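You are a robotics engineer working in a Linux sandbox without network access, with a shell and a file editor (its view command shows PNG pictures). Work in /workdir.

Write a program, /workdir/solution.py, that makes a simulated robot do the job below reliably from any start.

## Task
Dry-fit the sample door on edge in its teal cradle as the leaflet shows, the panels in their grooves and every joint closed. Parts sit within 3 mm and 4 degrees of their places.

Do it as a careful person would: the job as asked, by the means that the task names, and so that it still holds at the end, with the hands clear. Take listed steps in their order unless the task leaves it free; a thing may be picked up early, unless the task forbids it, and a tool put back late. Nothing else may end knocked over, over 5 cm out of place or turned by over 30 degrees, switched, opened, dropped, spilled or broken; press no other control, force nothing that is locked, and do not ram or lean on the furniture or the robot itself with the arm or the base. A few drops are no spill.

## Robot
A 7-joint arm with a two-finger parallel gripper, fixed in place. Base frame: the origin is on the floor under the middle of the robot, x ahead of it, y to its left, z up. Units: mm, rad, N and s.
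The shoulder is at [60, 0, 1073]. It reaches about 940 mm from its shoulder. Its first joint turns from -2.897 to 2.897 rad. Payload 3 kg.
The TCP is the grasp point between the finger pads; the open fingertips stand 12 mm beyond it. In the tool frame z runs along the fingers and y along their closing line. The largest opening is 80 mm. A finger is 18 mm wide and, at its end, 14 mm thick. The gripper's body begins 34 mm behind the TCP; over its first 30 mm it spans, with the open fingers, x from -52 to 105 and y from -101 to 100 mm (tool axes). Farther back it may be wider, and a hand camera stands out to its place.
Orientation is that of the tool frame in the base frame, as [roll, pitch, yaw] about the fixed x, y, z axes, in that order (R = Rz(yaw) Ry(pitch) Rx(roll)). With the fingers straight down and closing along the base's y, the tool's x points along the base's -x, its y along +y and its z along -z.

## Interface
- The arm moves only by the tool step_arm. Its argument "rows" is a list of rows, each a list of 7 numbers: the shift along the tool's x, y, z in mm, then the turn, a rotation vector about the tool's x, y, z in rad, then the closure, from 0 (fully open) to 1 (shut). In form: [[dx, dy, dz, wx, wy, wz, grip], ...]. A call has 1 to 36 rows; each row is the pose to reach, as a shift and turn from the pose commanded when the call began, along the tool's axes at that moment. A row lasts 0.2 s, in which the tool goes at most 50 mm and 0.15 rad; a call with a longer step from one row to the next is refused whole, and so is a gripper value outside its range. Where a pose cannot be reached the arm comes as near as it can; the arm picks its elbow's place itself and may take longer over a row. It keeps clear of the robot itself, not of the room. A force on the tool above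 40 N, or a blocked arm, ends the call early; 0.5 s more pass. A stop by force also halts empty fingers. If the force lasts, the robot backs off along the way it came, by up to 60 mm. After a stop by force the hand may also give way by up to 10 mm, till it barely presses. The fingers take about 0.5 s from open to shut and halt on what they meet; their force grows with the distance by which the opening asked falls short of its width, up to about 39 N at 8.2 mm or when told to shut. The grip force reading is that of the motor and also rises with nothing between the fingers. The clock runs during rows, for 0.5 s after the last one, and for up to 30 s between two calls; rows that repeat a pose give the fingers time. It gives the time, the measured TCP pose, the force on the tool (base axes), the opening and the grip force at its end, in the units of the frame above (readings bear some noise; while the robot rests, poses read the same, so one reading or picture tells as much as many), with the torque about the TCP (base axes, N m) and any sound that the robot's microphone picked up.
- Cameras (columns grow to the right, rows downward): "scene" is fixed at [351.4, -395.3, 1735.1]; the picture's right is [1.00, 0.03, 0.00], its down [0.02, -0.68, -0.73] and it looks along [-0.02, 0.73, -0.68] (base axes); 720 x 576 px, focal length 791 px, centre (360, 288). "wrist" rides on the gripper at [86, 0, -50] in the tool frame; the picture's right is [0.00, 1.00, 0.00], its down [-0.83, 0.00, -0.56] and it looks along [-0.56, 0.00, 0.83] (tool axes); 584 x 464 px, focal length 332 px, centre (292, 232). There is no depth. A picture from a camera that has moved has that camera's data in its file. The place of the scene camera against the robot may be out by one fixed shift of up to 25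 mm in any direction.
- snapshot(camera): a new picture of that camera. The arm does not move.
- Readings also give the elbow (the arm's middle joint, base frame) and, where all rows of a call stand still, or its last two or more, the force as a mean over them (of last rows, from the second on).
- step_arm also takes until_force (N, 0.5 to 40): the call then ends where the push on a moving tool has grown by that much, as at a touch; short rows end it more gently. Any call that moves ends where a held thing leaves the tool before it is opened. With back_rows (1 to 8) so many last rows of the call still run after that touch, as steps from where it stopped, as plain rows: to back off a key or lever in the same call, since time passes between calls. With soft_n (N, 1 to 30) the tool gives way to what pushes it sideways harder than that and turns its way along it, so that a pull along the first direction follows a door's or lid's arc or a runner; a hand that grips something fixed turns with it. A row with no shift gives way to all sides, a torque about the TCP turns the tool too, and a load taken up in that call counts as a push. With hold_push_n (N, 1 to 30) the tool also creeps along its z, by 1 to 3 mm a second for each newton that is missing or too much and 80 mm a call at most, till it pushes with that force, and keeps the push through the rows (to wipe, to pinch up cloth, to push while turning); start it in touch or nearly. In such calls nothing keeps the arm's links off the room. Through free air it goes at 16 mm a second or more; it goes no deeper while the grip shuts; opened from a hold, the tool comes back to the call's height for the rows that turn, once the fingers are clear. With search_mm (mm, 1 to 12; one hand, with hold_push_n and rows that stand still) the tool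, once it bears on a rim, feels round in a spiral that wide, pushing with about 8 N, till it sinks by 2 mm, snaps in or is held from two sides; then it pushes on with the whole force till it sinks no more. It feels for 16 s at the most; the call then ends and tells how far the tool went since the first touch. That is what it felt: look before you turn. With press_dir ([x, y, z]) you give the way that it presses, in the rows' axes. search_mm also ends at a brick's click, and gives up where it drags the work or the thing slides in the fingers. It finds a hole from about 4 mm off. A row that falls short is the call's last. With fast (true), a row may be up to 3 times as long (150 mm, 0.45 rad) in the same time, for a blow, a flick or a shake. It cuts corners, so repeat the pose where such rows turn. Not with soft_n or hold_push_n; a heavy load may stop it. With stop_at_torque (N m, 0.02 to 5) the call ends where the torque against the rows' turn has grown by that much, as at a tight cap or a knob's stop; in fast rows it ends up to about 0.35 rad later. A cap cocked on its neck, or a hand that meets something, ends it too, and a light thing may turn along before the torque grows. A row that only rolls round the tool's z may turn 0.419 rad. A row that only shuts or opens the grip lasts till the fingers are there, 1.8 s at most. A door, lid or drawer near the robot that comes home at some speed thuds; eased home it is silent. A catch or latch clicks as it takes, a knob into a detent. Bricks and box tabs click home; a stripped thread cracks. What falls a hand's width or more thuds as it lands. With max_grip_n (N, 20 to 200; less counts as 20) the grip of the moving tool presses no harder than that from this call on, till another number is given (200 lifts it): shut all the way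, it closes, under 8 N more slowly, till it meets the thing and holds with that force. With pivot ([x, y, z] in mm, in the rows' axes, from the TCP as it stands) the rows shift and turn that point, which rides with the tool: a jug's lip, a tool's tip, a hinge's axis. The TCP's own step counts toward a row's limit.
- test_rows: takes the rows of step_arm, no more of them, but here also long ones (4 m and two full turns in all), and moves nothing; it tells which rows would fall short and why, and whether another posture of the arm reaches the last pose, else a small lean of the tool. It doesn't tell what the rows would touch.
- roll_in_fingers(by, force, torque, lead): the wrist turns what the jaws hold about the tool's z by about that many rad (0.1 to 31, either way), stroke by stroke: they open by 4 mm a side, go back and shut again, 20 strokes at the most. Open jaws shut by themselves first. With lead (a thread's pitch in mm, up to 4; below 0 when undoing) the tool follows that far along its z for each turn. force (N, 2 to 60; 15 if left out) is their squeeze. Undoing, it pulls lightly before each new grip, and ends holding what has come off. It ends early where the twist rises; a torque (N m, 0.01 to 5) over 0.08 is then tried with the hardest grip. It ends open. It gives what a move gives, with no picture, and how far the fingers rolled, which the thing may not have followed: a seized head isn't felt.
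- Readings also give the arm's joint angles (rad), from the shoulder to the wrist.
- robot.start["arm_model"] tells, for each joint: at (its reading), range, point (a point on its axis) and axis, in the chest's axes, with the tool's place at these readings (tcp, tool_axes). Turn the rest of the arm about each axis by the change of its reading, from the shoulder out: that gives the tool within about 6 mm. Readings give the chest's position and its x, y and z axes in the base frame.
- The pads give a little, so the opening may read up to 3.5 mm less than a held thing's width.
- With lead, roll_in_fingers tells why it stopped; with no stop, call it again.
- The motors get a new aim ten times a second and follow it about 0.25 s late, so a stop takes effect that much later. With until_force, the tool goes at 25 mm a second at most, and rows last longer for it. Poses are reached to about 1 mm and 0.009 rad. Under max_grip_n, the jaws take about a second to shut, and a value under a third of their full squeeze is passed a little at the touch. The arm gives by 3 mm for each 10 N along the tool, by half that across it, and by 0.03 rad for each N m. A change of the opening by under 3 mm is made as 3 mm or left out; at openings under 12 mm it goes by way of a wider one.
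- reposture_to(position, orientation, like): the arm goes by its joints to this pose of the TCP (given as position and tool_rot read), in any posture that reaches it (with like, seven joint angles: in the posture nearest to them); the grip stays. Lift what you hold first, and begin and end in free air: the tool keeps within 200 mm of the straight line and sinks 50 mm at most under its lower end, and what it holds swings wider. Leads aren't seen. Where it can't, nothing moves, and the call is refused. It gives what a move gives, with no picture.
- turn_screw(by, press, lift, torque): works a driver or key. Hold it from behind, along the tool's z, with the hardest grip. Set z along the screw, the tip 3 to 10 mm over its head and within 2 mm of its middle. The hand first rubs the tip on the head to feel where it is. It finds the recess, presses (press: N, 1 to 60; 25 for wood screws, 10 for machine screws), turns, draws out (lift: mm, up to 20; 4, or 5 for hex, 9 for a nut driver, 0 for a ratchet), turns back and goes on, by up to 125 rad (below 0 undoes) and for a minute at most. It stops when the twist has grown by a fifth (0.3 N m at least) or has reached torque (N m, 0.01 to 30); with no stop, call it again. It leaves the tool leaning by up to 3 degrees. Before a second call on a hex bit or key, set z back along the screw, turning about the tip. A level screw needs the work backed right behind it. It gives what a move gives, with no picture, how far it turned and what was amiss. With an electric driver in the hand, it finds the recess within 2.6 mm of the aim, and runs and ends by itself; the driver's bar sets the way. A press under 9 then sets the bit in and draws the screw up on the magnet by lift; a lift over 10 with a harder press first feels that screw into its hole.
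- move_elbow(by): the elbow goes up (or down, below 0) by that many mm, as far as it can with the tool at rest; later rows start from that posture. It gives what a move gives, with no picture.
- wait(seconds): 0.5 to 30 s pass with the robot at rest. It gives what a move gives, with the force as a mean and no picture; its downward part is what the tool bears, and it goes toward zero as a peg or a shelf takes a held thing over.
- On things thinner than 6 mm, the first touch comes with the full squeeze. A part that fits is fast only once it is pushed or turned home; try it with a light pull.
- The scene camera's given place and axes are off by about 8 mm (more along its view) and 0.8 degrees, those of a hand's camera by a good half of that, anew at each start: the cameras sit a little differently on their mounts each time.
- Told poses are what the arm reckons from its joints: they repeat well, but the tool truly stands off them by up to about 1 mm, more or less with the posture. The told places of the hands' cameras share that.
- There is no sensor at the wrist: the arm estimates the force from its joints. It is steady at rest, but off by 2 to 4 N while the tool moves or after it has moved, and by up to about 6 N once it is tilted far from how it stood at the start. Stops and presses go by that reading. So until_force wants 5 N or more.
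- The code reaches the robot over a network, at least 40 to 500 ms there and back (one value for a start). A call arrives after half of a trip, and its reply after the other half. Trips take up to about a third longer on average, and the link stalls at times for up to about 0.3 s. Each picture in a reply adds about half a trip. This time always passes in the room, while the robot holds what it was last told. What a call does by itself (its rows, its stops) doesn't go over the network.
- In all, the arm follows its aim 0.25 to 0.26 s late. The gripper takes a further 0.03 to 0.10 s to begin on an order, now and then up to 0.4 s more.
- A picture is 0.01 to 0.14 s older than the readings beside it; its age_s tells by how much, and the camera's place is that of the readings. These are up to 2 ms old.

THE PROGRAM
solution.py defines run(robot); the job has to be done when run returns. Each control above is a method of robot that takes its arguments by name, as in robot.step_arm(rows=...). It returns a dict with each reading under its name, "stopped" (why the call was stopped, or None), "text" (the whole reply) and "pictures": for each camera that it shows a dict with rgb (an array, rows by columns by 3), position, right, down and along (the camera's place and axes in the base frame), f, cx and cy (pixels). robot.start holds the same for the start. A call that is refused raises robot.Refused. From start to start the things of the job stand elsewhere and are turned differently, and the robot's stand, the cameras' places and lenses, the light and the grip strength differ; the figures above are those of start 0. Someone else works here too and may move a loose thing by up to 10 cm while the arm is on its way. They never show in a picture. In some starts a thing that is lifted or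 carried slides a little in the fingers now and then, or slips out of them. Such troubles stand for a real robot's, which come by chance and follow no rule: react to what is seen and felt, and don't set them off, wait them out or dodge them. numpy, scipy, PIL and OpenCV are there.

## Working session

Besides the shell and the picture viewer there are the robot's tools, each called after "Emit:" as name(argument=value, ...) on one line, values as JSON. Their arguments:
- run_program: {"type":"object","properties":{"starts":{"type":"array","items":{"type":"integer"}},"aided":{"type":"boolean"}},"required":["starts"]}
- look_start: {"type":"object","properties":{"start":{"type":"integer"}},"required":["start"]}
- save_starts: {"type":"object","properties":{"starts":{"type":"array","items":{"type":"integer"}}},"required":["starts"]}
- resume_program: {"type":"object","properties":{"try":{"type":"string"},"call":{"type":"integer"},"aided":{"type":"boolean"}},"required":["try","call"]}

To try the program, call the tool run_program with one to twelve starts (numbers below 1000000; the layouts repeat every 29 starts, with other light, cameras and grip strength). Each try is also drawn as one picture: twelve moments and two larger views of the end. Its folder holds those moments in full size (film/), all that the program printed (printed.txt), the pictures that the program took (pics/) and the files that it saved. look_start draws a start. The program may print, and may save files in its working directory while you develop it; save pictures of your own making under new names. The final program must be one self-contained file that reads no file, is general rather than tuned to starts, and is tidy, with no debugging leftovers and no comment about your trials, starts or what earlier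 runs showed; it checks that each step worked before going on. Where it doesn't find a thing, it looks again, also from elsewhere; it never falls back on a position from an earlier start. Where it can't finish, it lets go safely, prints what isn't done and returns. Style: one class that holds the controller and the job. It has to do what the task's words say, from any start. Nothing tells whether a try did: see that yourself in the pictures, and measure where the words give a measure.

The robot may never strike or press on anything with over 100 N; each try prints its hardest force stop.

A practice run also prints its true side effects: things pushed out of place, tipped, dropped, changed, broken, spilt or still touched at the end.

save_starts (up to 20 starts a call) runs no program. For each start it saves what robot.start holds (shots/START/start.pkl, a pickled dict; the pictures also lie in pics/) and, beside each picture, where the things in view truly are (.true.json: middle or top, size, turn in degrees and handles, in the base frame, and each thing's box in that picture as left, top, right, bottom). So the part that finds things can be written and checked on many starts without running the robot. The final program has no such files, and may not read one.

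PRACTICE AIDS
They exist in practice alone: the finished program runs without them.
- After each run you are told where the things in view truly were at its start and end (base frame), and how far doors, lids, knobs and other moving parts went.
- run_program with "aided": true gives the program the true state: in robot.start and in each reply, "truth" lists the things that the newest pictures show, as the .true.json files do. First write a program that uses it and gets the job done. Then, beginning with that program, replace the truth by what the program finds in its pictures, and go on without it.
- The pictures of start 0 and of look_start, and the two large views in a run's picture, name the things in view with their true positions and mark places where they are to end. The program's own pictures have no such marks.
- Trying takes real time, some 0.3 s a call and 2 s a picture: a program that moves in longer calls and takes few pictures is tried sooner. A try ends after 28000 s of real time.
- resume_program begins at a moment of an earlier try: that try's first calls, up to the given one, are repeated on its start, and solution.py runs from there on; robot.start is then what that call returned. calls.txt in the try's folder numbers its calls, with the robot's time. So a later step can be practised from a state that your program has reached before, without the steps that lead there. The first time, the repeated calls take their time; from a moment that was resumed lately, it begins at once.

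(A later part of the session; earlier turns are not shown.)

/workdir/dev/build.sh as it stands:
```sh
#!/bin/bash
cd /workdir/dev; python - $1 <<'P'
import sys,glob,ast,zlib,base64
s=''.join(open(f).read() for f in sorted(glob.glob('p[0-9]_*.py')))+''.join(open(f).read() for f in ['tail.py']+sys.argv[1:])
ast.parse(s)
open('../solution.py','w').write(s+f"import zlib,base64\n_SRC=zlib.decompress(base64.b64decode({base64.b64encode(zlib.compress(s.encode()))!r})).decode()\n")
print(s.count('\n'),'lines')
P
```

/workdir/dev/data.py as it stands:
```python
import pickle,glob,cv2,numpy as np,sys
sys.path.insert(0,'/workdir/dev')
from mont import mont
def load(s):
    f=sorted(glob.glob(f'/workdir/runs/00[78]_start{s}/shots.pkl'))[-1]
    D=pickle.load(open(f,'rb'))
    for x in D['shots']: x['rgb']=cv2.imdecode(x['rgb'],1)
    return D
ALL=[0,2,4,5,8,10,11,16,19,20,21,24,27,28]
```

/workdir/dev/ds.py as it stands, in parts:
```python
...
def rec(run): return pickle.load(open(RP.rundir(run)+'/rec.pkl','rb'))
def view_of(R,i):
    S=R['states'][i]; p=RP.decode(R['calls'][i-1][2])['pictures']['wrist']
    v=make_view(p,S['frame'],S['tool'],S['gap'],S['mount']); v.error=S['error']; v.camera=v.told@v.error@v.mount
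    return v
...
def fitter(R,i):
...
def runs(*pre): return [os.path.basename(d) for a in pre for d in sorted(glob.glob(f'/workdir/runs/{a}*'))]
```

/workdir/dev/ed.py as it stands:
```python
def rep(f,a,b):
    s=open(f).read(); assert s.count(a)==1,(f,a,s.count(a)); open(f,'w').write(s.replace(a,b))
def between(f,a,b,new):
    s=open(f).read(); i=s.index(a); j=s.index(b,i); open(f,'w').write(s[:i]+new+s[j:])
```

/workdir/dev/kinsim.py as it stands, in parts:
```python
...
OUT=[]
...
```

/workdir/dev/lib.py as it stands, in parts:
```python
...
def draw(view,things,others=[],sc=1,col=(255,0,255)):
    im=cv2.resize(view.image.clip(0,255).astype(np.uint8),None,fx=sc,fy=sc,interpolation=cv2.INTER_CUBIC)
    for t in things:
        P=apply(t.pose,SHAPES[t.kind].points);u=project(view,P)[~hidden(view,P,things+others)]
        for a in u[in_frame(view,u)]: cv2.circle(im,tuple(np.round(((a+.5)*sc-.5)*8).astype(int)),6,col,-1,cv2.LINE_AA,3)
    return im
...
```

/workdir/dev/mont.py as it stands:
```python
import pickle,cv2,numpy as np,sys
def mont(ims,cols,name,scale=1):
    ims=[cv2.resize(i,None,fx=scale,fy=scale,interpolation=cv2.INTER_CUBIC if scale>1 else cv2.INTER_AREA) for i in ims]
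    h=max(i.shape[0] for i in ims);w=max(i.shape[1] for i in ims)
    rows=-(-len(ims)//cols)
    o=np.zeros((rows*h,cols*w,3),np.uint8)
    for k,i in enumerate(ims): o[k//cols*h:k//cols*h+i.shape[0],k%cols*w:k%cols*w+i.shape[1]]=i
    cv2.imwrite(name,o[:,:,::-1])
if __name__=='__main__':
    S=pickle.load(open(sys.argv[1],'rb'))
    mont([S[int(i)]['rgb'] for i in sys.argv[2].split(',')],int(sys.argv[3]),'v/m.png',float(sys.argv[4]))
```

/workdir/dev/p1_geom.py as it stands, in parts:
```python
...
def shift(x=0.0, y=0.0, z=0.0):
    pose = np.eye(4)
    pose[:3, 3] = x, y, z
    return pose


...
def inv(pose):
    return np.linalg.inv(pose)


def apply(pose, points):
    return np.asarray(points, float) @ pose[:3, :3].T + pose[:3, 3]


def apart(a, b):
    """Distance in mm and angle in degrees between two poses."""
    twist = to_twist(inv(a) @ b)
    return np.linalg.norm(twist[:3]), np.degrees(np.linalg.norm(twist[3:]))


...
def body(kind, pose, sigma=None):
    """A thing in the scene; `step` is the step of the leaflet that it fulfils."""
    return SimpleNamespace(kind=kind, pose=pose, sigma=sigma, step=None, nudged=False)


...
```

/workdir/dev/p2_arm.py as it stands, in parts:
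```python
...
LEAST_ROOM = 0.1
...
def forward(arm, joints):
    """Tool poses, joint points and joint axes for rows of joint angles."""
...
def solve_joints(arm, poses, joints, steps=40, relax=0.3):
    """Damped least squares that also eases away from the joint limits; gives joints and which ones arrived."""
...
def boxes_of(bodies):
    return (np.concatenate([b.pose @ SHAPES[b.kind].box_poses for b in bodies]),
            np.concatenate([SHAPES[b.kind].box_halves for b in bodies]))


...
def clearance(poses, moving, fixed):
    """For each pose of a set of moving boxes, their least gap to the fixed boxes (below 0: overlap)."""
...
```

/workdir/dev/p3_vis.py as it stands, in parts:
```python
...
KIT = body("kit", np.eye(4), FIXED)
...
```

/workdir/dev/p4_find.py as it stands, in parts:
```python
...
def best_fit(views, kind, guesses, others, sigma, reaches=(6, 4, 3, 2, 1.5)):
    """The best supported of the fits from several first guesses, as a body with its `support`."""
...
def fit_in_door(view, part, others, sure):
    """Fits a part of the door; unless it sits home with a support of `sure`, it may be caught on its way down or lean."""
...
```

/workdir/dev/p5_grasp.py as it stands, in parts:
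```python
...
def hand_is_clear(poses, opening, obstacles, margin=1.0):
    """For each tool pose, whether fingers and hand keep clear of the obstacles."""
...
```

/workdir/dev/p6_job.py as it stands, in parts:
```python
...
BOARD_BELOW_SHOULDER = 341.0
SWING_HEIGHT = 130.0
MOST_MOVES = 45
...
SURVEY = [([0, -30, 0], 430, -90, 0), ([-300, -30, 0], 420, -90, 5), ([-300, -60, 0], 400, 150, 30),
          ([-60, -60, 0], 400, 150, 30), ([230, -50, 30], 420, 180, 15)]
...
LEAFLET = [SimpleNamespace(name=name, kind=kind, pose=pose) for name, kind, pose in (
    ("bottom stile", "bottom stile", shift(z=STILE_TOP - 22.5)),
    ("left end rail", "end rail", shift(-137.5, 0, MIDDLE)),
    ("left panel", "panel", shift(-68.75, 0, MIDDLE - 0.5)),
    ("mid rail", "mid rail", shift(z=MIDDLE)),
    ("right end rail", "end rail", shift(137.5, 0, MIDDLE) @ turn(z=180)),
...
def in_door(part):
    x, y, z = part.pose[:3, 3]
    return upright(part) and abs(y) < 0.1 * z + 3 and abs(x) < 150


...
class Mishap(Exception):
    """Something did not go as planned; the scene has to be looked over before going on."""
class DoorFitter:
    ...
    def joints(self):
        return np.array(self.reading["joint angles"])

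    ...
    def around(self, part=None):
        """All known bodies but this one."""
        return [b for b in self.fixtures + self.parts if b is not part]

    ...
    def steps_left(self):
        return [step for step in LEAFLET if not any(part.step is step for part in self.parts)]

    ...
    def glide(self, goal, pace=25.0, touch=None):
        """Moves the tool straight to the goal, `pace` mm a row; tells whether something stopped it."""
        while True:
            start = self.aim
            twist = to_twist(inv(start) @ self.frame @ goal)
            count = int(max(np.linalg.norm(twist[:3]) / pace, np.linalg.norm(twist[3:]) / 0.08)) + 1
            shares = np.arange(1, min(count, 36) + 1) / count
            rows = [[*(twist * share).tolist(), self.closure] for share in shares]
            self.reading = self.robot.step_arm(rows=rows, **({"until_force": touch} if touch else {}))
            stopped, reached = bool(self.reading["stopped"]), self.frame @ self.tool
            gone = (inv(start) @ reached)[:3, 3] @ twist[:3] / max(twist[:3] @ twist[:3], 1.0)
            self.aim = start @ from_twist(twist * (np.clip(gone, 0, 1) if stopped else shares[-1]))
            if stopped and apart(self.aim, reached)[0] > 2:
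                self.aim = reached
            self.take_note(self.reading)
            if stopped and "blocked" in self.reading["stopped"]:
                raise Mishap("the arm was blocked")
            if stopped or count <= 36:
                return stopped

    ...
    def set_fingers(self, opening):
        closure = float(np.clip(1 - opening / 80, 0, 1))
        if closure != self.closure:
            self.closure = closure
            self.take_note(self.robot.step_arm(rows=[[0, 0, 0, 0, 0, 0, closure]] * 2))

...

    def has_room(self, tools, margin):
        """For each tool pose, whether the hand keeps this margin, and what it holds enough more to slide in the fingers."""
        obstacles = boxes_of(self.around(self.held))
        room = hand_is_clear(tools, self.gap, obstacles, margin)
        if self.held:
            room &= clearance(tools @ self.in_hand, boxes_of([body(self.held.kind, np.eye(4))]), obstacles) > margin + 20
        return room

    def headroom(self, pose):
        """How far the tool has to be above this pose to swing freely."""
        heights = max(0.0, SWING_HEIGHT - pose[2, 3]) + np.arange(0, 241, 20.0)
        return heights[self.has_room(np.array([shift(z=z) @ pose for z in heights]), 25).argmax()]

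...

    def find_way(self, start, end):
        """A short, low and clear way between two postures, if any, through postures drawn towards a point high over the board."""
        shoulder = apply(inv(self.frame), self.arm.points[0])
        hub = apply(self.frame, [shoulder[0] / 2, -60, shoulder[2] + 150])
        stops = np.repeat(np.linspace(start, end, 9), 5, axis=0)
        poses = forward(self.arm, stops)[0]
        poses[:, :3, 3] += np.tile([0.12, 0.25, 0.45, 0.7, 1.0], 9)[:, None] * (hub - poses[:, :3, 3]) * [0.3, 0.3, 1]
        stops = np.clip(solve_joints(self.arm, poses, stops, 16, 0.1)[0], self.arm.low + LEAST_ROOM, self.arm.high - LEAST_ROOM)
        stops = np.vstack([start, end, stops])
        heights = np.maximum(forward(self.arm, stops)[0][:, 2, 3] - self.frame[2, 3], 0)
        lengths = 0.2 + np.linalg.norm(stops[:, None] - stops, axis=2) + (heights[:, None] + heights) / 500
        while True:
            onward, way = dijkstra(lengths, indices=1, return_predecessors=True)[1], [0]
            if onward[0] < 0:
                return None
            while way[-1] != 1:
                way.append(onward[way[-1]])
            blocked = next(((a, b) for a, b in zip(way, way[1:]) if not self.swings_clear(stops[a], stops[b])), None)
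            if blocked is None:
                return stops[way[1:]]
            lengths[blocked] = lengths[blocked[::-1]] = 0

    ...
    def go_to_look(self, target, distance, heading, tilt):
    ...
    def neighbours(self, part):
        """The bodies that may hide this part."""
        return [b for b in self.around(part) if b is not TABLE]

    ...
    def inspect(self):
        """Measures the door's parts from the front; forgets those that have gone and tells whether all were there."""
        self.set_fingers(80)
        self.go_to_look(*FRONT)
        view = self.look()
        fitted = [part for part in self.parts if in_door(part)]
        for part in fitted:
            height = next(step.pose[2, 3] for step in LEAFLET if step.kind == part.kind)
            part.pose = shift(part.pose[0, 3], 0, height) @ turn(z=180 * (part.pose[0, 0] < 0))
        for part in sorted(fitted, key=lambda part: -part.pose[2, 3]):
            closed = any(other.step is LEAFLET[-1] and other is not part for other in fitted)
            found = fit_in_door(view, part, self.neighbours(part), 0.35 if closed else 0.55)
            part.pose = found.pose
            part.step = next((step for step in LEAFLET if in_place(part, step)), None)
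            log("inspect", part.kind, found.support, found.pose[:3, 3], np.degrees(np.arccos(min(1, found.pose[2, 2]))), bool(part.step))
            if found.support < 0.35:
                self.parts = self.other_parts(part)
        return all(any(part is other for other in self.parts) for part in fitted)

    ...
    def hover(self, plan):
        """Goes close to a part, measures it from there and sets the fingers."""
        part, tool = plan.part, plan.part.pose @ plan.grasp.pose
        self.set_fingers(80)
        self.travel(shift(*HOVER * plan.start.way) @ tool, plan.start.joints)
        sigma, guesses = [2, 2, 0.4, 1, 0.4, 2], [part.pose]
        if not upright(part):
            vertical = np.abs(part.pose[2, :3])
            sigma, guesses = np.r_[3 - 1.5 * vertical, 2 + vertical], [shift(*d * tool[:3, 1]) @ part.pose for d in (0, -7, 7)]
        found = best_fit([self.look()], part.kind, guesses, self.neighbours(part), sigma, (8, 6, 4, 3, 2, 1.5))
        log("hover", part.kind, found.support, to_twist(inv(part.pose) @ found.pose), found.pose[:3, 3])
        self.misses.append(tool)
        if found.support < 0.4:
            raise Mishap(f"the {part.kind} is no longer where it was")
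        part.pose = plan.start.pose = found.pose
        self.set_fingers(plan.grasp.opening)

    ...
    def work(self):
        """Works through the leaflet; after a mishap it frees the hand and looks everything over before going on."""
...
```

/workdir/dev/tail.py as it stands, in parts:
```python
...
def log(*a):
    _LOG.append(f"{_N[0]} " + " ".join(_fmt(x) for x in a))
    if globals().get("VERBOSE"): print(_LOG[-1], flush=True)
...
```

View /workdir/v/m.png

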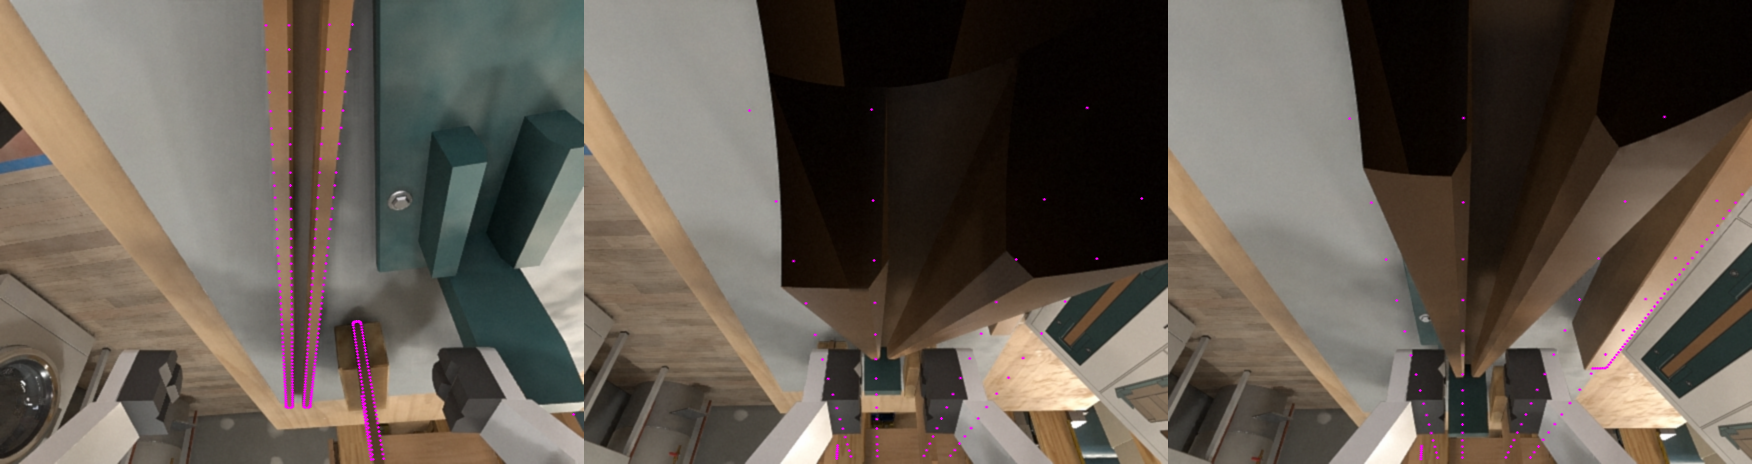

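```bash
cd /workdir/dev; cat ds.py; cat > paths.py <<'P'
from ds import *
import re
for run in sys.argv[1:]:
    R=rec(run); frame=list(R['states'].values())[0]['frame']
    L=open(f'/workdir/runs/{run}/log.txt').read().split('\n')
    gaps=[(int(l.split()[0]),None) for l in L if ' gap ' in l]
    picks=[l for l in L if ' pick ' in l]
    print(run)
    for (n,_) in gaps:
        name=[l for l in picks if int(l.split()[0])<n][-1].split()[2][:3]
        out=[]
        for c in R['calls'][n-1:]:
            if c[0]=='snapshot' or isinstance(c[2],str):
                if c[0]=='snapshot': break
                continue
            p=apply(inv(frame),c[2]['position']); out.append(f"{'s' if c[0]=='reposture_to' else 'g'}({p[0]:.0f},{p[1]:.0f},{p[2]:.0f})")
        print('  ',name,' '.join(out))
P
python paths.py 022_start113 022_start115 022_start118 022_start121 023_start128 023_start130
```

```text
from lib import *
import replay as RP, copy, re, lib
lib.log=lambda *a:0
def rec(run): return pickle.load(open(RP.rundir(run)+'/rec.pkl','rb'))
def view_of(R,i):
    S=R['states'][i]; p=RP.decode(R['calls'][i-1][2])['pictures']['wrist']
    v=make_view(p,S['frame'],S['tool'],S['gap'],S['mount']); v.error=S['error']; v.camera=v.told@v.error@v.mount
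    return v
def truth_of(R,i,frame):
    t=R['calls'][i-1][2].get('truth') or []; t=t['things'] if isinstance(t,dict) else t
    return truth(dict(truth=t),frame)
def fitter(R,i):
    S=copy.deepcopy(R['states'][i]); f=DoorFitter.__new__(DoorFitter)
    f.__dict__.update(DoorFitter(SimpleNamespace(start=R['start'])).__dict__)
    j=i-1
    while isinstance(R['calls'][j][2],str) or 'position' not in R['calls'][j][2]: j-=1
    f.reading=R['calls'][j][2]
    for k in 'frame mount parts held errand gripped in_hand aim bias closure'.split(): setattr(f,k,S.get(k))
    f.fixtures=[KIT,TABLE]+S['leaflet']
    for p in f.parts:
        if p.step: p.step=next(s for s in LEAFLET if s.name==p.step.name)
    return f
def runs(*pre): return [os.path.basename(d) for a in pre for d in sorted(glob.glob(f'/workdir/runs/{a}*'))]
022_start113
   bot g(-65,-151,27) g(-65,-151,67) g(-65,-151,130) s(-51,-107,184) s(-1,0,177) g(-0,0,158)
   top g(1,110,31) g(2,109,72) g(2,109,130) s(26,105,181) s(216,95,211) g(215,95,72)
   end g(-257,136,16) g(-256,136,57) g(-257,136,129) s(-206,125,176) s(1,-134,130) g(-0,-133,55)
   end g(-0,-158,17) g(-1,-158,56) g(0,-159,130) s(-137,-8,254) g(-138,-8,234)
   pan g(309,50,104) g(309,49,179) g(309,49,198) s(-67,1,340) g(-69,0,320)
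   mid g(-325,-196,14) g(-325,-197,53) g(-325,-196,131) s(-278,-178,293) s(-153,-46,328) s(51,-12,341) s(55,-4,219) g(56,-4,200)
   mid g(55,0,147) g(55,0,197) g(55,-0,216) s(50,-8,339) s(-1,0,336) g(-1,-0,315)
   end g(-207,-79,18) g(-206,-79,58) g(-206,-79,171) s(-71,3,491) s(138,-9,262) g(137,-9,242)
   pan g(310,-60,106) g(310,-60,178) g(310,-60,198) s(270,-60,330) s(70,-0,339) g(69,0,320)
   top g(214,95,27) g(214,94,67) g(214,95,130) s(200,83,219) s(-0,-0,262) g(0,0,242)
022_start115
   bot g(-82,-153,28) g(-82,-153,68) g(-82,-153,130) s(-49,-72,192) s(1,-0,177) g(0,0,157)
   top g(1,110,39) g(-0,110,81) g(1,110,130) s(215,96,230) g(216,95,79)
   end g(-298,-79,27) g(-298,-79,64) g(-298,-79,151) s(-156,-32,288) s(-138,-4,254) g(-138,-5,234)
   pan g(311,51,104) g(311,50,178) g(311,50,197) s(-68,1,341) g(-69,0,320)
   mid g(-337,-138,20) g(-337,-138,59) g(-337,-139,129) s(-398,-30,255) s(-338,5,329) s(52,-5,409) s(55,10,219) g(55,10,200)
   mid g(55,1,147) g(55,0,197) g(55,-0,216) s(53,-7,339) s(-1,0,334) g(-0,0,315)
   end g(-259,116,17) g(-259,116,57) g(-258,116,130) s(-247,110,173) s(-0,-148,230) g(-0,-148,55)
   end g(0,-156,16) g(0,-156,56) g(-0,-157,230) s(0,63,375) s(163,138,406) s(138,7,253) g(137,7,234)
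   pan g(310,-59,105) g(311,-60,179) g(310,-60,199) s(250,-46,339) s(69,0,340) g(69,0,320)
   top g(215,95,28) g(216,94,67) g(216,95,150) s(72,45,258) s(-1,0,262) g(-1,0,242)
022_start118
   bot g(-69,-122,27) g(-68,-121,67) g(-68,-121,130) s(-49,-88,182) s(-0,-0,177) g(-0,1,158)
   top g(-0,109,25) g(0,109,67) g(0,110,129) s(214,95,209) g(216,95,68)
   end g(-349,-138,24) g(-348,-137,70) g(-349,-137,130) s(-198,-47,288) s(-137,-7,244) g(-137,-7,224)
   pan g(310,50,104) g(310,50,178) g(310,50,198) s(302,45,233) s(-69,-0,341) g(-68,0,320)
   mid g(-325,92,16) g(-325,92,56) g(-325,92,129) s(-73,32,297) s(7,-100,220) s(0,-103,130) g(0,-103,57)
   mid g(-0,-157,16) g(0,-156,56) g(0,-157,131) s(13,-144,293) s(118,33,291) s(55,7,221) g(55,7,200)
   mid g(54,-0,147) g(54,-0,196) g(54,-1,217) s(58,-9,341) s(-0,-0,336) g(-0,0,315)
   end g(-401,-122,19) g(-401,-122,59) g(-400,-122,130) s(-196,6,271) s(24,-4,405) s(138,-9,262) g(138,-9,242)
   pan g(310,-61,106) g(310,-61,178) g(310,-61,198) s(257,-46,339) s(69,0,341) g(70,0,321)
   top g(215,95,27) g(215,95,67) g(215,95,150) s(178,77,245) s(1,0,262) g(1,-0,242)
022_start121
   bot g(-8,-132,28) g(-8,-133,68) g(-8,-133,130) s(-5,-96,183) s(-0,-0,177) g(-1,1,157)
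   top g(-1,109,26) g(-1,110,68) g(-1,109,130) s(217,95,210) g(216,96,67)
   end g(-321,-191,16) g(-321,-191,56) g(-321,-192,129) s(-234,-81,236) s(-138,6,254) g(-137,6,235)
   pan g(310,50,104) g(310,49,179) g(311,49,198) s(303,46,234) s(-68,0,339) g(-69,0,320)
   mid g(-406,-6,17) g(-406,-6,56) g(-406,-6,131) s(-153,13,296) s(7,-86,221) s(-1,-88,130) g(0,-88,56)
   mid g(-1,-158,17) g(0,-158,57) g(0,-159,130) s(-7,-136,116) s(30,-47,308) s(55,-6,220) g(54,-7,200)
   mid g(55,0,146) g(55,0,197) g(55,-0,217) s(60,-7,341) s(-1,0,335) g(-0,0,315)
   end g(-239,48,29) g(-239,48,66) g(-239,48,171) g(-239,48,193) s(-149,22,410) s(0,-133,300) g(0,-133,57)
   end g(0,-158,17) g(0,-159,57) g(0,-159,230) s(29,-143,226) s(66,-106,158) s(94,-44,262) s(137,-7,254) g(137,-7,234)
   pan g(310,-60,106) g(310,-60,178) g(310,-60,198) s(257,-47,339) s(69,0,340) g(69,-0,320)
   top g(216,94,27) g(216,94,67) g(216,94,151) s(181,76,246) s(0,0,263) g(-0,0,243)
023_start128
   bot g(40,-117,27) g(41,-117,67) g(41,-117,130) s(32,-84,183) s(-1,0,178) g(0,0,157)
   top g(-1,111,27) g(0,110,68) g(0,110,130) s(216,95,210) g(215,95,67)
   end g(-195,-160,14) g(-194,-160,54) g(-195,-160,130) s(1,-118,130) g(-0,-118,54)
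   mid g(-389,-150,15) g(-388,-150,54) g(-389,-150,130) s(-204,-75,173) s(89,-87,130) g(90,-88,53)
   end g(-1,-159,17) g(0,-159,56) g(-0,-160,130) g(-0,-160,130) g(0,-160,191) g(0,-160,191) s(-12,-157,227) s(-0,-159,260)
   end g(-5,-188,14) g(-5,-188,54) g(-5,-187,130) s(-112,-51,231) s(-137,-4,245) g(-138,-4,225)
   end g(-138,-1,147) g(-137,-0,221) g(-138,-0,221) g(-138,-0,280) g(-138,-0,280) s(1,-159,260)
   end g(-132,1,147) g(-132,1,197) g(-132,0,237) s(-123,-5,258) s(-138,0,251) g(-138,-0,231)
   pan g(311,50,104) g(310,50,177) g(310,50,197) s(303,46,232) s(-69,-0,340) g(-68,-0,320)
   mid g(90,-166,15) g(90,-166,55) g(90,-165,129) s(71,-119,192) s(55,-4,228) g(55,-4,208)
   mid g(54,1,147) g(55,1,197) g(55,1,216) s(56,-8,340) s(-1,0,336) g(-0,0,316)
   end g(-326,-107,20) g(-326,-107,59) g(-326,-107,59) g(-326,-107,120) g(-326,-107,119) g(-326,-107,129) s(-160,-34,251) s(0,-158,260)
   end g(-320,-107,17) g(-320,-107,60) g(-320,-106,130) s(-167,-12,367) g(-165,-11,368) g(-165,-11,368) g(-165,-11,428) g(-165,-10,428) s(-116,-4,390) s(-0,-159,260)
023_start130
   bot g(-0,-105,27) g(-0,-105,67) g(-1,-105,130) s(0,-76,183) s(0,-0,177) g(-0,1,157)
   top g(-1,111,30) g(-1,110,72) g(-1,110,130) s(4,109,138) g(4,109,139) g(4,109,139) g(4,109,199) g(4,109,199) s(0,-159,260)
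   top g(4,109,32) g(4,109,73) g(4,110,130) s(29,106,182) s(214,96,209) g(216,95,72)
   end g(-437,-143,15) g(-437,-144,55) g(-436,-144,129) s(-253,-40,230) s(-137,-4,254) g(-138,-4,233)
   pan g(311,50,105) g(311,50,179) g(311,50,199) s(-68,1,341) g(-69,-0,320)
   mid g(-188,-166,17) g(-188,-166,57) g(-187,-167,130) s(-78,-54,376) s(-65,-45,364) g(-65,-45,364) g(-65,-45,364) g(-65,-45,424) g(-65,-45,424) s(-0,-159,260)
```

```bash
cd /workdir/dev; cat > slips2.py <<'P'
from ds import *
for run in runs(*sys.argv[1:]):
    try: L=open(f'/workdir/runs/{run}/log.txt').read().split('\n')
    except: continue
    S=[i for i,l in enumerate(L) if 'slipped' in l]
    if not S: continue
    R=rec(run); frame=list(R['states'].values())[0]['frame']
    for i in S:
        n=int(L[i].split()[0]); g=[int(l.split()[0]) for l in L[:i] if ' gap ' in l][-1]
        pk=[l for l in L[:i] if ' pick ' in l][-1]
        pos=lambda c: apply(inv(frame),c[2]['position']).round().astype(int).tolist()
        C=[c for c in R['calls'][:n] if not isinstance(c[2],str) and 'position' in c[2]]
        st=[l for l in L[i:] if ' stock ' in l]
        kind=L[i].split()[3][:3]
        print(run[:3],run[9:],n,kind,'cost',re.search(r'[a-z] ([0-9.]+) ',pk[5:]).group(1),'call+',n-g,C[-1][0][:4],pos(C[-2]),pos(C[-1]),f"t {C[-2][2]['time_s']-R['calls'][g-1][2]['time_s']:.1f}-{C[-1][2]['time_s']-R['calls'][g-1][2]['time_s']:.1f}",'->',' '.join(x for x in re.findall(r'[a-z]{3}\[[^]]*\]',st[0]) if x[:3]==kind) if st else '')
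P
python slips2.py 01 02
```

```text
Traceback (most recent call last):
  File "/workdir/dev/slips2.py", line 7, in <module>
    R=rec(run); frame=list(R['states'].values())[0]['frame']
                           ~^^^^^^^^^^
KeyError: 'states'
```

```bash
cd /workdir/dev; sed -i "s/R=rec(run); frame=list/R=rec(run)\n    if not R.get('states'): continue\n    frame=list/" slips2.py; python slips2.py 01 02; ls ../runs | cut -c1-3 | uniq -c | tr '\n' ' '
```

```text
016 1 89 pan cost 0 call+ 3 step [310, 50, 104] [310, 50, 161] t 0.0-4.1 -> pan[311 -60 64] pan[313 51 63]
016 13 70 end cost 0.83 call+ 5 repo [-226, -129, 111] [-118, -108, 292] t 4.6-8.1 -> end[-133 -66 15] end[-205 115 10]
016 13 398 pan cost 0 call+ 3 step [311, -60, 106] [310, -60, 154] t 0.0-4.3 -> pan[-69 0 110] pan[311 -59 65]
016 18 21 bot cost 0 call+ 4 step [184, -128, 62] [184, -128, 82] t 1.9-3.0 -> bot[184 -127 22]
016 18 203 pan cost 0 call+ 4 repo [309, 50, 173] [49, 47, 271] t 3.9-5.5 -> pan[311 -60 64] pan[311 -60 64]
016 26 189 mid cost 0 call+ 6 repo [-217, -140, 269] [-74, -61, 293] t 7.7-11.5 -> mid[-82 -93 9]
016 26 318 end cost 3.8 call+ 7 repo [6, -89, 230] [27, -69, 232] t 7.2-9.2 -> end[-138 -0 110]
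016 9 916 top cost 0 call+ 5 repo [215, 95, 101] [203, 76, 198] t 3.3-4.8 -> top[203 76 22]
017 2 306 top cost 0 call+ 3 repo [217, 95, 129] [116, 60, 242] t 3.1-4.7 -> top[59 134 34]
017 20 112 end cost 3.8 call+ 3 repo [-1, -158, 131] [-62, -90, 157] t 2.9-6.6 -> end[89 -120 9] end[-65 -58 16]
017 20 252 mid cost 0 call+ 1 step [55, -1, 146] [55, -1, 196] t 0.0-2.1 -> mid[55 -0 110]
017 6 42 top cost 0.42 call+ 1 step [-1, 109, 30] [-1, 109, 72] t 0.0-1.6 -> top[1 110 21]
018 1 19 bot cost 0 call+ 2 step [26, -133, 66] [25, -133, 126] t 1.7-3.0 -> 
018 2 308 top cost 0.75 call+ 3 repo [207, 90, 131] [150, 68, 232] t 3.0-4.4 -> top[154 78 21]
018 9 189 pan cost 0 call+ 1 step [310, -60, 105] [310, -60, 162] t 0.0-2.0 -> pan[-69 -0 109] pan[309 -61 64]
019 100 19 bot cost 0 call+ 2 step [-24, -113, 67] [-24, -114, 130] t 1.7-2.9 -> 
019 104 45 top cost 2.9 call+ 3 repo [2, 110, 130] [164, 106, 190] t 3.0-4.4 -> top[149 112 20]
019 104 227 mid cost 0 call+ 1 step [55, -1, 147] [55, -1, 196] t 0.0-2.1 -> mid[56 -0 110]
019 105 43 top cost 0.75 call+ 1 step [0, 110, 36] [-1, 111, 77] t 0.0-1.9 -> top[0 110 21]
019 105 195 end cost 3.2 call+ 2 step [-200, 87, 60] [-200, 87, 148] t 1.9-3.6 -> end[-138 -0 110] end[-205 87 9]
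019 105 223 end cost 2.2 call+ 3 repo [-205, 87, 131] [-136, 82, 199] t 3.8-7.5 -> end[-138 -0 110] end[-142 85 10]
022 112 44 top cost 0 call+ 2 step [1, 109, 67] [0, 109, 130] t 1.9-3.2 -> top[1 110 21]
022 112 69 top cost 0 call+ 1 step [1, 109, 24] [1, 109, 67] t 0.0-1.9 -> top[1 109 21]
022 112 232 end cost 3.3 call+ 2 step [-222, 102, 57] [-221, 102, 130] t 1.7-3.1 -> end[-138 -0 110] end[-227 104 9]
023 127 222 end cost 1 call+ 4 repo [-319, -79, 238] [-222, 2, 242] t 4.6-6.2 -> end[-138 0 110] end[-216 30 16]
023 128 106 end cost 0.83 call+ 2 step [0, -159, 56] [0, -160, 130] t 1.7-3.0 -> end[-296 -110 10] end[2 -148 10]
023 128 155 end cost 0 call+ 1 step [-138, -1, 147] [-137, 0, 221] t 0.0-2.7 -> end[-133 0 110] end[-296 -110 10]
023 128 272 end cost 3.7 call+ 1 step [-326, -107, 20] [-326, -107, 59] t 0.0-1.9 -> end[-138 0 110] end[-300 -109 10]
023 131 287 end cost 7.7 call+ 2 step [-23, -96, 61] [-23, -95, 190] t 1.8-3.5 -> end[-138 0 110] end[22 -77 16]
023 132 140 mid cost 1.3 call+ 1 step [-82, 108, 18] [-82, 109, 56] t 0.0-1.9 -> mid[-79 108 11]
023 132 168 mid cost 1.8 call+ 2 step [-80, 123, 64] [-80, 123, 190] t 1.9-3.7 -> mid[-55 106 11]
023 132 282 end cost 3 call+ 2 step [-373, -95, 63] [-374, -95, 129] t 1.9-3.1 -> end[-138 0 110] end[-372 -113 11]
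023 132 356 top cost 0 call+ 2 step [213, 95, 68] [214, 95, 128] t 2.0-3.3 -> top[213 92 21]
023 133 139 pan cost 0 call+ 1 step [310, 50, 105] [310, 50, 161] t 0.0-2.0 -> pan[312 51 63] pan[311 -60 64]
023 134 212 bot cost 0 call+ 3 repo [199, -135, 130] [187, -129, 210] t 3.0-4.6 -> bot[183 -178 5]
023 134 452 end cost 2.3 call+ 2 step [-200, 87, 58] [-200, 87, 141] t 1.8-3.0 -> end[-138 -0 110] end[-201 93 9]
023 134 561 end cost 2.7 call+ 1 step [-186, 105, 20] [-186, 105, 60] t 0.0-2.0 -> end[-138 -0 110] end[-175 103 9]
      1 002       1 005       1 006       2 007      12 008       1 009       1 010       1 011       1 012       1 013       8 014       1 015      12 016      12 017      12 018      12 019       1 020       1 021      12 022      12 023 
```

```bash
cd /workdir/dev; cat > t40.py <<'P'
from ds import *
from mont import mont
import lib
R=rec('023_start135'); out=[]
for i in (313,541):
    f=fitter(R,i); v=view_of(R,i)
    out.append(draw(v,[],[KIT],1)); 
    for p in f.parts:
        if p.kind=='end rail':
            s=best_fit([v],p.kind,[p.pose],f.neighbours(p),[2,.5,.2,.2,.1,.3],(4,3,2,1.5)); print(i,s.support,s.count,s.pose[:3,3].round(1))
            a=fit_in_door(v,p,f.neighbours(p),.35); print('  ',a.support,a.count,a.pose[:3,3].round(1))
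    out.append(draw(v,f.parts,[KIT],1))
mont(out[:2],2,'/workdir/v/m.png',1.5)
P
python t40.py
```

```text
313 0.4897667369057409 104 [-137.9   -0.   109.9]
   0.4897667369057409 104 [-137.9   -0.   109.9]
313 0.5149376778521658 104 [137.3  -0.3 109.9]
   0.5149376778521658 104 [137.3  -0.3 109.9]
541 0.5508158127159648 103 [-137.7   -0.1  110. ]
   0.5508158127159648 103 [-137.7   -0.1  110. ]
541 0.5130123830845904 104 [137.5  -0.3 109.9]
   0.5130123830845904 104 [137.5  -0.3 109.9]
```

View /workdir/v/m.png

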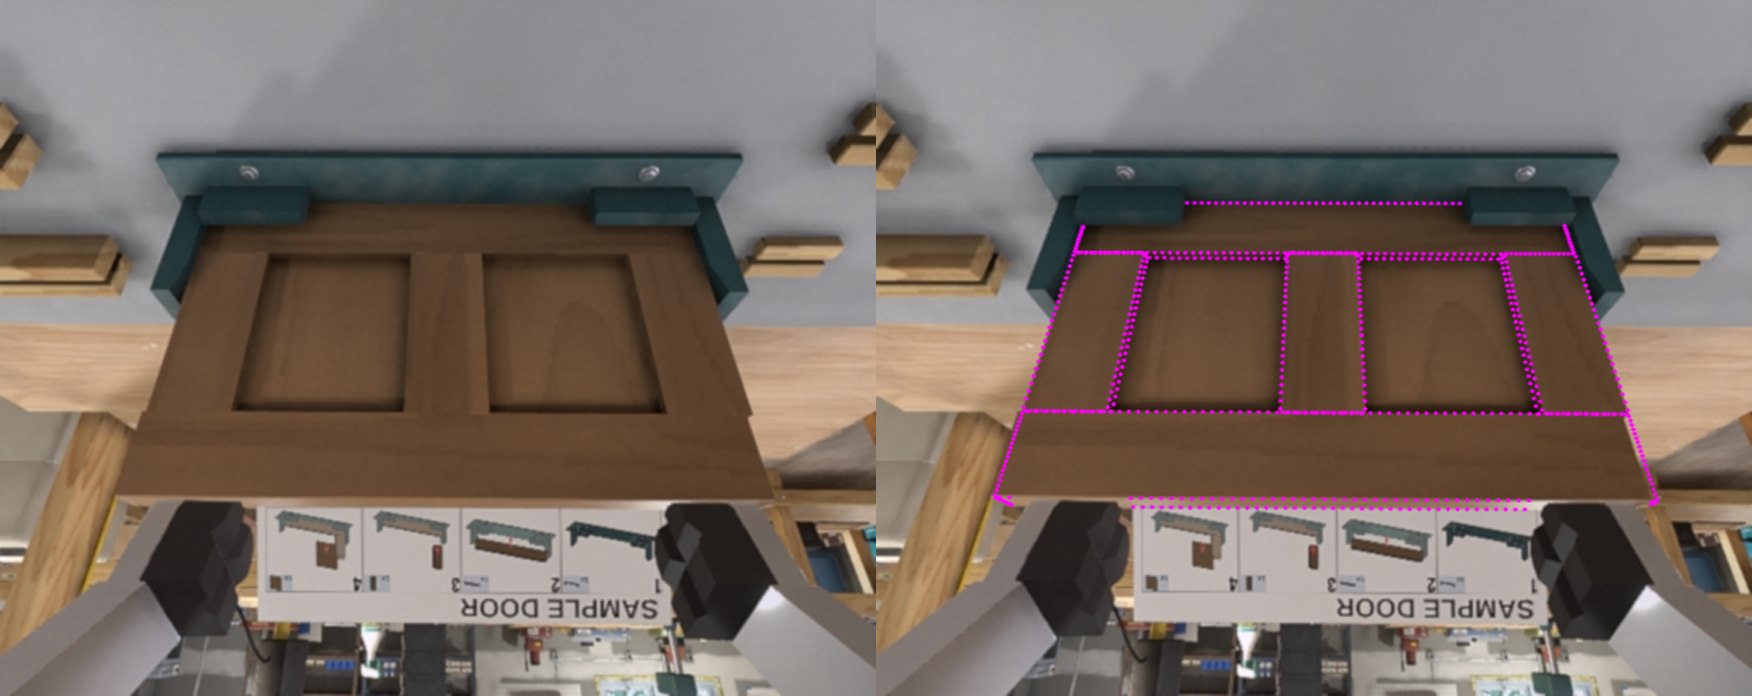

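```bash
cd /workdir/dev; mkdir -p bak2; cp p[0-9]_*.py bak2/; python - <<'P'
from ed import *
rep('p6_job.py','closed = any(other.step is LEAFLET[-1] and other is not part for other in fitted)','closed = any(other is not part and abs(other.pose[2, 3] - LEAFLET[-1].pose[2, 3]) < 1.5 for other in fitted)')
rep('p6_job.py','sigma, guesses = [2, 2, 0.4, 1, 0.4, 2], [part.pose]','sigma, guesses = [0.2 if in_door(part) else 2, 2, 0.4, 1, 0.4, 2], [part.pose]')
P
cat > kh.py <<'P'
from kinsim import *
import kinsim
ST=[]
class H(Sim):
    def swing(s,j,splits=0):
        if s.held:
            T=inv(s.frame)@forward(s.arm,np.linspace(s.q,j,12))[0]@s.in_hand
            s.tr+=list(T[:,:3,3])
        super().swing(j)
    def place(s,site):
        s.tr=[s.held.pose[:3,3]]; k=s.held.kind; n=s.n; super().place(site); t=np.array(s.tr)
        ST.append((k,t[:,2].max(),t[:,1].min(),s.n-n)); OUT.append(f"[{t[:,2].max():.0f},{t[:,1].min():.0f}]")
for lay in map(int,sys.argv[1:]):
    OUT.clear(); t=time.time(); f=H(lay); f.go_to_look(*SURVEY[-1]); f.work()
    print(lay,round(time.time()-t),f.n,' '.join(OUT).replace('pick:','').replace(' [','['),flush=True)
for k in sorted({s[0] for s in ST}): print(k,np.array([s[1:] for s in ST if s[0]==k]).mean(0).round(1),max(s[1] for s in ST if s[0]==k).round())
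P
(python kh.py 0 1 2 3 4 5 8 > k1.txt &); python kh.py 9 10 11 12 14 16 17 > k2.txt; sleep 10; cat k1.txt k2.txt
```

```text
0 14 41 bot0.0[178,-105] top0.0[206,95] end0.8[230,-182] pan0.0[300,0] mid0.0[245,-151] mid0.0[303,-8] end2.7[253,-35] pan0.0[300,-60] top0.0[257,-0] 
1 19 46 bot0.0[179,-133] top0.0[205,95] end3.3[214,-126] pan0.0[300,-0] mid0.8[295,-115] mid0.0[303,-8] end2.3[286,-118] end0.8[227,-118] end0.0[214,-0] pan0.0[299,-60] top0.0[257,0] 
2 21 50 bot0.0[188,-121] top0.0[206,95] end0.5[244,-163] pan0.0[300,-0] mid2.3[290,-118] mid0.8[266,-118] mid0.0[303,-8] end1.8[357,-85] pan0.0[300,-60] top0.0[257,0] 
3 25 44 bot0.0[205,-88] top0.0[206,95] end0.8[217,0] pan0.0[300,-0] mid2.2[370,-185] mid0.0[303,-8] end1.5[280,-118] end2.3[315,-118] pan0.0[300,-60] top0.8[258,-0] 
4 14 39 bot0.8[173,-105] top0.0[206,95] end0.8[214,-182] pan0.0[299,-0] mid0.0[365,-148] mid0.0[303,-8] end4.8[353,-120] pan0.0[301,-60] top0.0[257,0] 
5 23 51 bot0.0[173,-132] top0.0[205,95] end0.8[220,-159] pan0.0[300,0] mid3.3[291,-118] mid0.8[266,-118] mid0.0[303,-8] end2.3[406,-118] end0.8[283,-118] pan0.0[300,-60] top0.0[258,-0] 
8 21 49 bot0.0[178,-105] top2.1[217,95] end0.5[171,-118] end2.3[214,-118] pan0.0[299,0] mid0.8[353,-103] mid0.0[303,-8] end1.5[254,-118] end2.8[260,-118] pan0.0[300,-60] top0.8[258,0] 
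bottom stile [ 182.  -112.7    1.9] 205.0
end rail [ 260.6 -111.5    2. ] 406.0
mid rail [304.  -76.9   2.4] 370.0
panel [299.6 -30.    1.9] 301.0
top stile [232.3  47.5   1.5] 258.0
9 28 43 bot0.0[178,-105] top0.0[206,95] end0.5[146,-118] end0.8[244,-118] pan0.0[299,-0] mid0.0[361,-170] mid0.0[303,-8] end0.8[377,-158] pan0.0[300,-60] top0.0[258,-0] 
10 17 50 bot0.0[178,-105] top0.0[205,95] end0.5[206,-166] end0.0[214,-3] pan0.0[300,0] mid1.5[131,-177] mid0.8[267,-118] mid0.0[303,-8] end4.7[318,-105] pan0.0[300,-60] top0.0[258,0] 
11 15 36 bot0.4[180,-105] top0.0[206,95] end0.8[214,-144] pan0.0[299,-0] mid1.3[452,-147] mid0.0[312,-6] end0.8[240,-134] pan0.0[300,-60] top0.0[258,0] 
12 24 51 bot0.0[178,-117] top0.0[206,95] mid1.5[165,-160] end0.0[236,-167] end0.0[214,-2] pan0.0[300,-0] mid0.8[271,-118] mid0.0[303,-8] end3.7[480,-110] pan0.0[300,-60] top0.0[258,-0] 
14 21 45 bot0.0[178,-105] top0.0[205,95] end0.8[214,-106] pan0.0[300,0] mid0.8[392,-155] mid0.0[303,-8] end1.8[383,-0] end0.0[214,-0] pan0.0[299,-60] top0.8[257,-0] 
16 27 47 bot0.0[178,-105] top2.1[217,95] end1.3[300,-0] pan0.0[299,0] mid3.2[284,-118] mid0.8[274,-118] mid0.0[303,-8] end2.3[362,-94] pan0.0[300,-60] top0.0[258,0] 
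17 18 48 bot0.0[180,-153] top0.4[201,95] end0.0[233,-183] end0.0[214,-3] pan0.0[300,0] mid0.0[355,-163] mid0.0[303,-8] end4.7[476,0] end0.0[214,-0] pan0.0[299,-60] top0.0[258,0] 
bottom stile [ 178.7 -113.6    2. ] 180.0
end rail [274.9 -80.6   1.8] 480.0
mid rail [299.1 -88.2   2.3] 452.0
panel [299.6 -30.    1.8] 300.0
top stile [231.9  47.5   1.6] 258.0
```

```bash
cd /workdir/dev; python - <<'P'
from ed import *
rep('p6_job.py','SWING_HEIGHT = 130.0','SWING_HEIGHT = 100.0')
between('p6_job.py','    def has_room(self','    def headroom','''    def has_room(self, tools, margin):
        """For each tool pose, whether the hand and what it holds keep this margin, even if that slides down in the fingers."""
        obstacles = boxes_of(self.around(self.held))
        room = hand_is_clear(tools, self.gap, obstacles, margin)
        for slide in (0, 20) if self.held else ():
            room &= clearance(shift(z=-slide) @ tools @ self.in_hand, boxes_of([body(self.held.kind, np.eye(4))]), obstacles) > margin
        return room

''')
between('p6_job.py','    def find_way(self','        while True:\n            onward','''    def find_way(self, start, end):
        """A short and clear way between two postures, if any, that keeps low and over the board."""
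        shoulder = apply(inv(self.frame), self.arm.points[0])
        even = np.linspace(start, end, 9)
        tools = inv(self.frame) @ forward(self.arm, even)[0]
        curve, line = tools[:, :3, 3], np.linspace(tools[0, :3, 3], tools[-1, :3, 3], 9)
        hub = [shoulder[0] / 2, -60, shoulder[2] + 150]
        places = [curve + share * (hub - curve) * [0.3, 0.3, 1] for share in (0.15, 0.4, 0.7, 1)]
        places += [line + [0, y, z] for y, z in ((0, 15), (0, 60), (0, 120), (-60, 40))]
        poses = np.tile(tools, (len(places), 1, 1))
        poses[:, :3, 3] = np.concatenate(places)
        stops = solve_joints(self.arm, self.frame @ poses, np.tile(even, (len(places), 1)), 16, 0.1)[0]
        stops = np.vstack([start, end, np.clip(stops, self.arm.low + LEAST_ROOM, self.arm.high - LEAST_ROOM)])
        _, y, z = apply(inv(self.frame), forward(self.arm, (stops[:, None] + stops).reshape(-1, 7) / 2)[0][:, :3, 3]).T
        risks = (np.maximum(z - 150, 0) + 2 * np.maximum(-150 - y, 0)).reshape(len(stops), -1)
        risks = risks / 2 + (risks.diagonal() + risks.diagonal()[:, None]) / 4
        lengths = (0.3 + np.linalg.norm(stops[:, None] - stops, axis=2)) * (1 + risks / (100 if self.held else 500))
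''')
P
(python kh.py 0 1 2 3 4 5 8 > k1.txt &); python kh.py 9 10 11 12 14 16 17 > k2.txt; sleep 10; cat k1.txt k2.txt
```

```text
0 19 42 bot0.0[172,-105] top0.0[135,95] end0.8[235,-130] pan0.0[300,0] mid0.0[199,-151] mid0.0[298,0] end2.7[214,-35] pan0.0[300,-60] top0.0[257,-0] 
1 24 47 bot0.0[173,-133] top0.0[136,95] end3.3[214,-134] pan0.0[300,-0] mid0.8[184,-115] mid0.0[298,0] end2.3[134,-130] end0.8[204,-118] end0.0[214,-0] pan0.0[299,-60] top0.0[257,0] 
2 40 51 bot0.0[172,-121] top0.0[136,95] end0.5[214,-165] pan0.0[300,-0] mid2.3[251,-118] mid0.8[180,-118] mid0.0[298,-0] end1.8[234,-99] pan0.0[300,-98] top0.0[257,0] 
3 45 44 bot0.0[173,-88] top0.0[136,95] end0.8[214,0] pan0.0[300,-0] mid2.2[198,-185] mid0.0[298,-0] end1.5[256,-118] end2.3[214,-118] pan0.0[300,-97] top0.8[258,-0] 
4 25 41 bot0.8[172,-105] top0.0[135,95] end0.8[214,-171] pan0.0[299,-0] mid0.0[206,-148] mid0.0[298,-0] end4.8[214,-120] pan0.0[299,-60] top0.0[257,0] 
5 58 54 bot0.0[174,-132] top0.0[136,95] end0.8[214,-159] pan0.0[300,0] mid3.3[214,-118] mid0.8[180,-118] mid0.0[298,-0] end2.3[260,-118] end0.8[242,-140] pan0.0[300,-98] top0.0[258,-0] 
9 43 45 bot0.0[172,-105] top0.0[135,95] end0.5[113,-118] end0.8[214,-118] pan0.0[299,-0] mid0.0[237,-170] mid0.0[298,-0] end0.8[214,-158] pan0.0[299,-60] top0.0[258,-0] 
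10 19 49 bot0.0[172,-105] top0.0[135,95] end0.5[204,-166] end0.0[214,-3] pan0.0[300,0] mid1.5[111,-174] mid0.8[180,-118] mid0.0[298,0] end4.7[214,-115] pan0.0[299,-60] top0.0[258,0] 
11 30 40 bot0.4[179,-105] top0.0[136,95] end0.8[214,-144] pan0.0[299,-0] mid1.3[239,-147] mid0.0[298,-0] end0.8[218,-134] pan0.0[300,-97] top0.0[258,0] 
12 31 52 bot0.0[173,-117] top0.0[135,95] mid1.5[96,-160] end0.0[231,-168] end0.0[214,-2] pan0.0[300,-0] mid0.8[180,-118] mid0.0[298,0] end3.7[229,-163] pan0.0[300,-60] top0.0[258,-0] 
14 31 45 bot0.0[173,-105] top0.0[136,95] end0.8[214,-106] pan0.0[300,0] mid0.8[211,-165] mid0.0[298,-0] end1.8[259,-0] end0.0[214,-0] pan0.0[299,-60] top0.8[257,-0] 
16 48 49 bot0.0[172,-105] top2.1[127,95] end1.3[214,-0] pan0.0[299,0] mid3.2[250,-118] mid0.8[180,-118] mid0.0[298,-0] end2.3[227,-157] pan0.0[305,-60] top0.0[258,0] 
17 42 51 bot0.0[173,-153] top0.4[131,95] end0.0[230,-183] end0.0[214,-3] pan0.0[300,0] mid0.0[206,-163] mid0.0[298,-0] end4.7[293,-50] end0.0[214,-0] pan0.0[299,-59] top0.0[258,0] 
bottom stile [ 173.4 -113.6    2. ] 179.0
end rail [217.9 -89.5   2.4] 293.0
mid rail [233.9 -85.4   2.2] 298.0
panel [299.9 -32.6   1.5] 305.0
top stile [195.5  47.5   1.5] 258.0
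```

```bash
cd /workdir/dev; cat > x_pan.py <<'P'


class Dropper(DoorFitter):
    def swing(self, joints, splits=3):
        name = self.held and self.held.kind + (" 2" if self.held.kind != "mid rail" and len(self.steps_left()) <= 3 else "")
        if name in self.todo:
            self.todo.remove(name)
            start = self.joints
            far = apart(forward(self.arm, joints[None])[0][0], self.frame @ self.tool)[0]
            super().swing(start + (joints - start) * min(1, self.rng.uniform(10, 220) / far))
            part, self.held = self.held, None
            log("DROPPED", part.kind, part.pose[:3, 3])
            self.set_fingers(self.gap + 12)
            part.pose = self.errand.start.pose
            raise Mishap("dropped")
        super().swing(joints, splits)
    def work(self):
        self.rng = np.random.default_rng(int(abs(self.robot.start["pictures"]["scene"]["f"]) * 1000))
        self.todo = ["panel", "panel 2"]
        super().work()
MOST_MISHAPS = 4
def _run(robot): Dropper(robot).work()
P
./build.sh x_pan.py
```

```text
1739 lines
```

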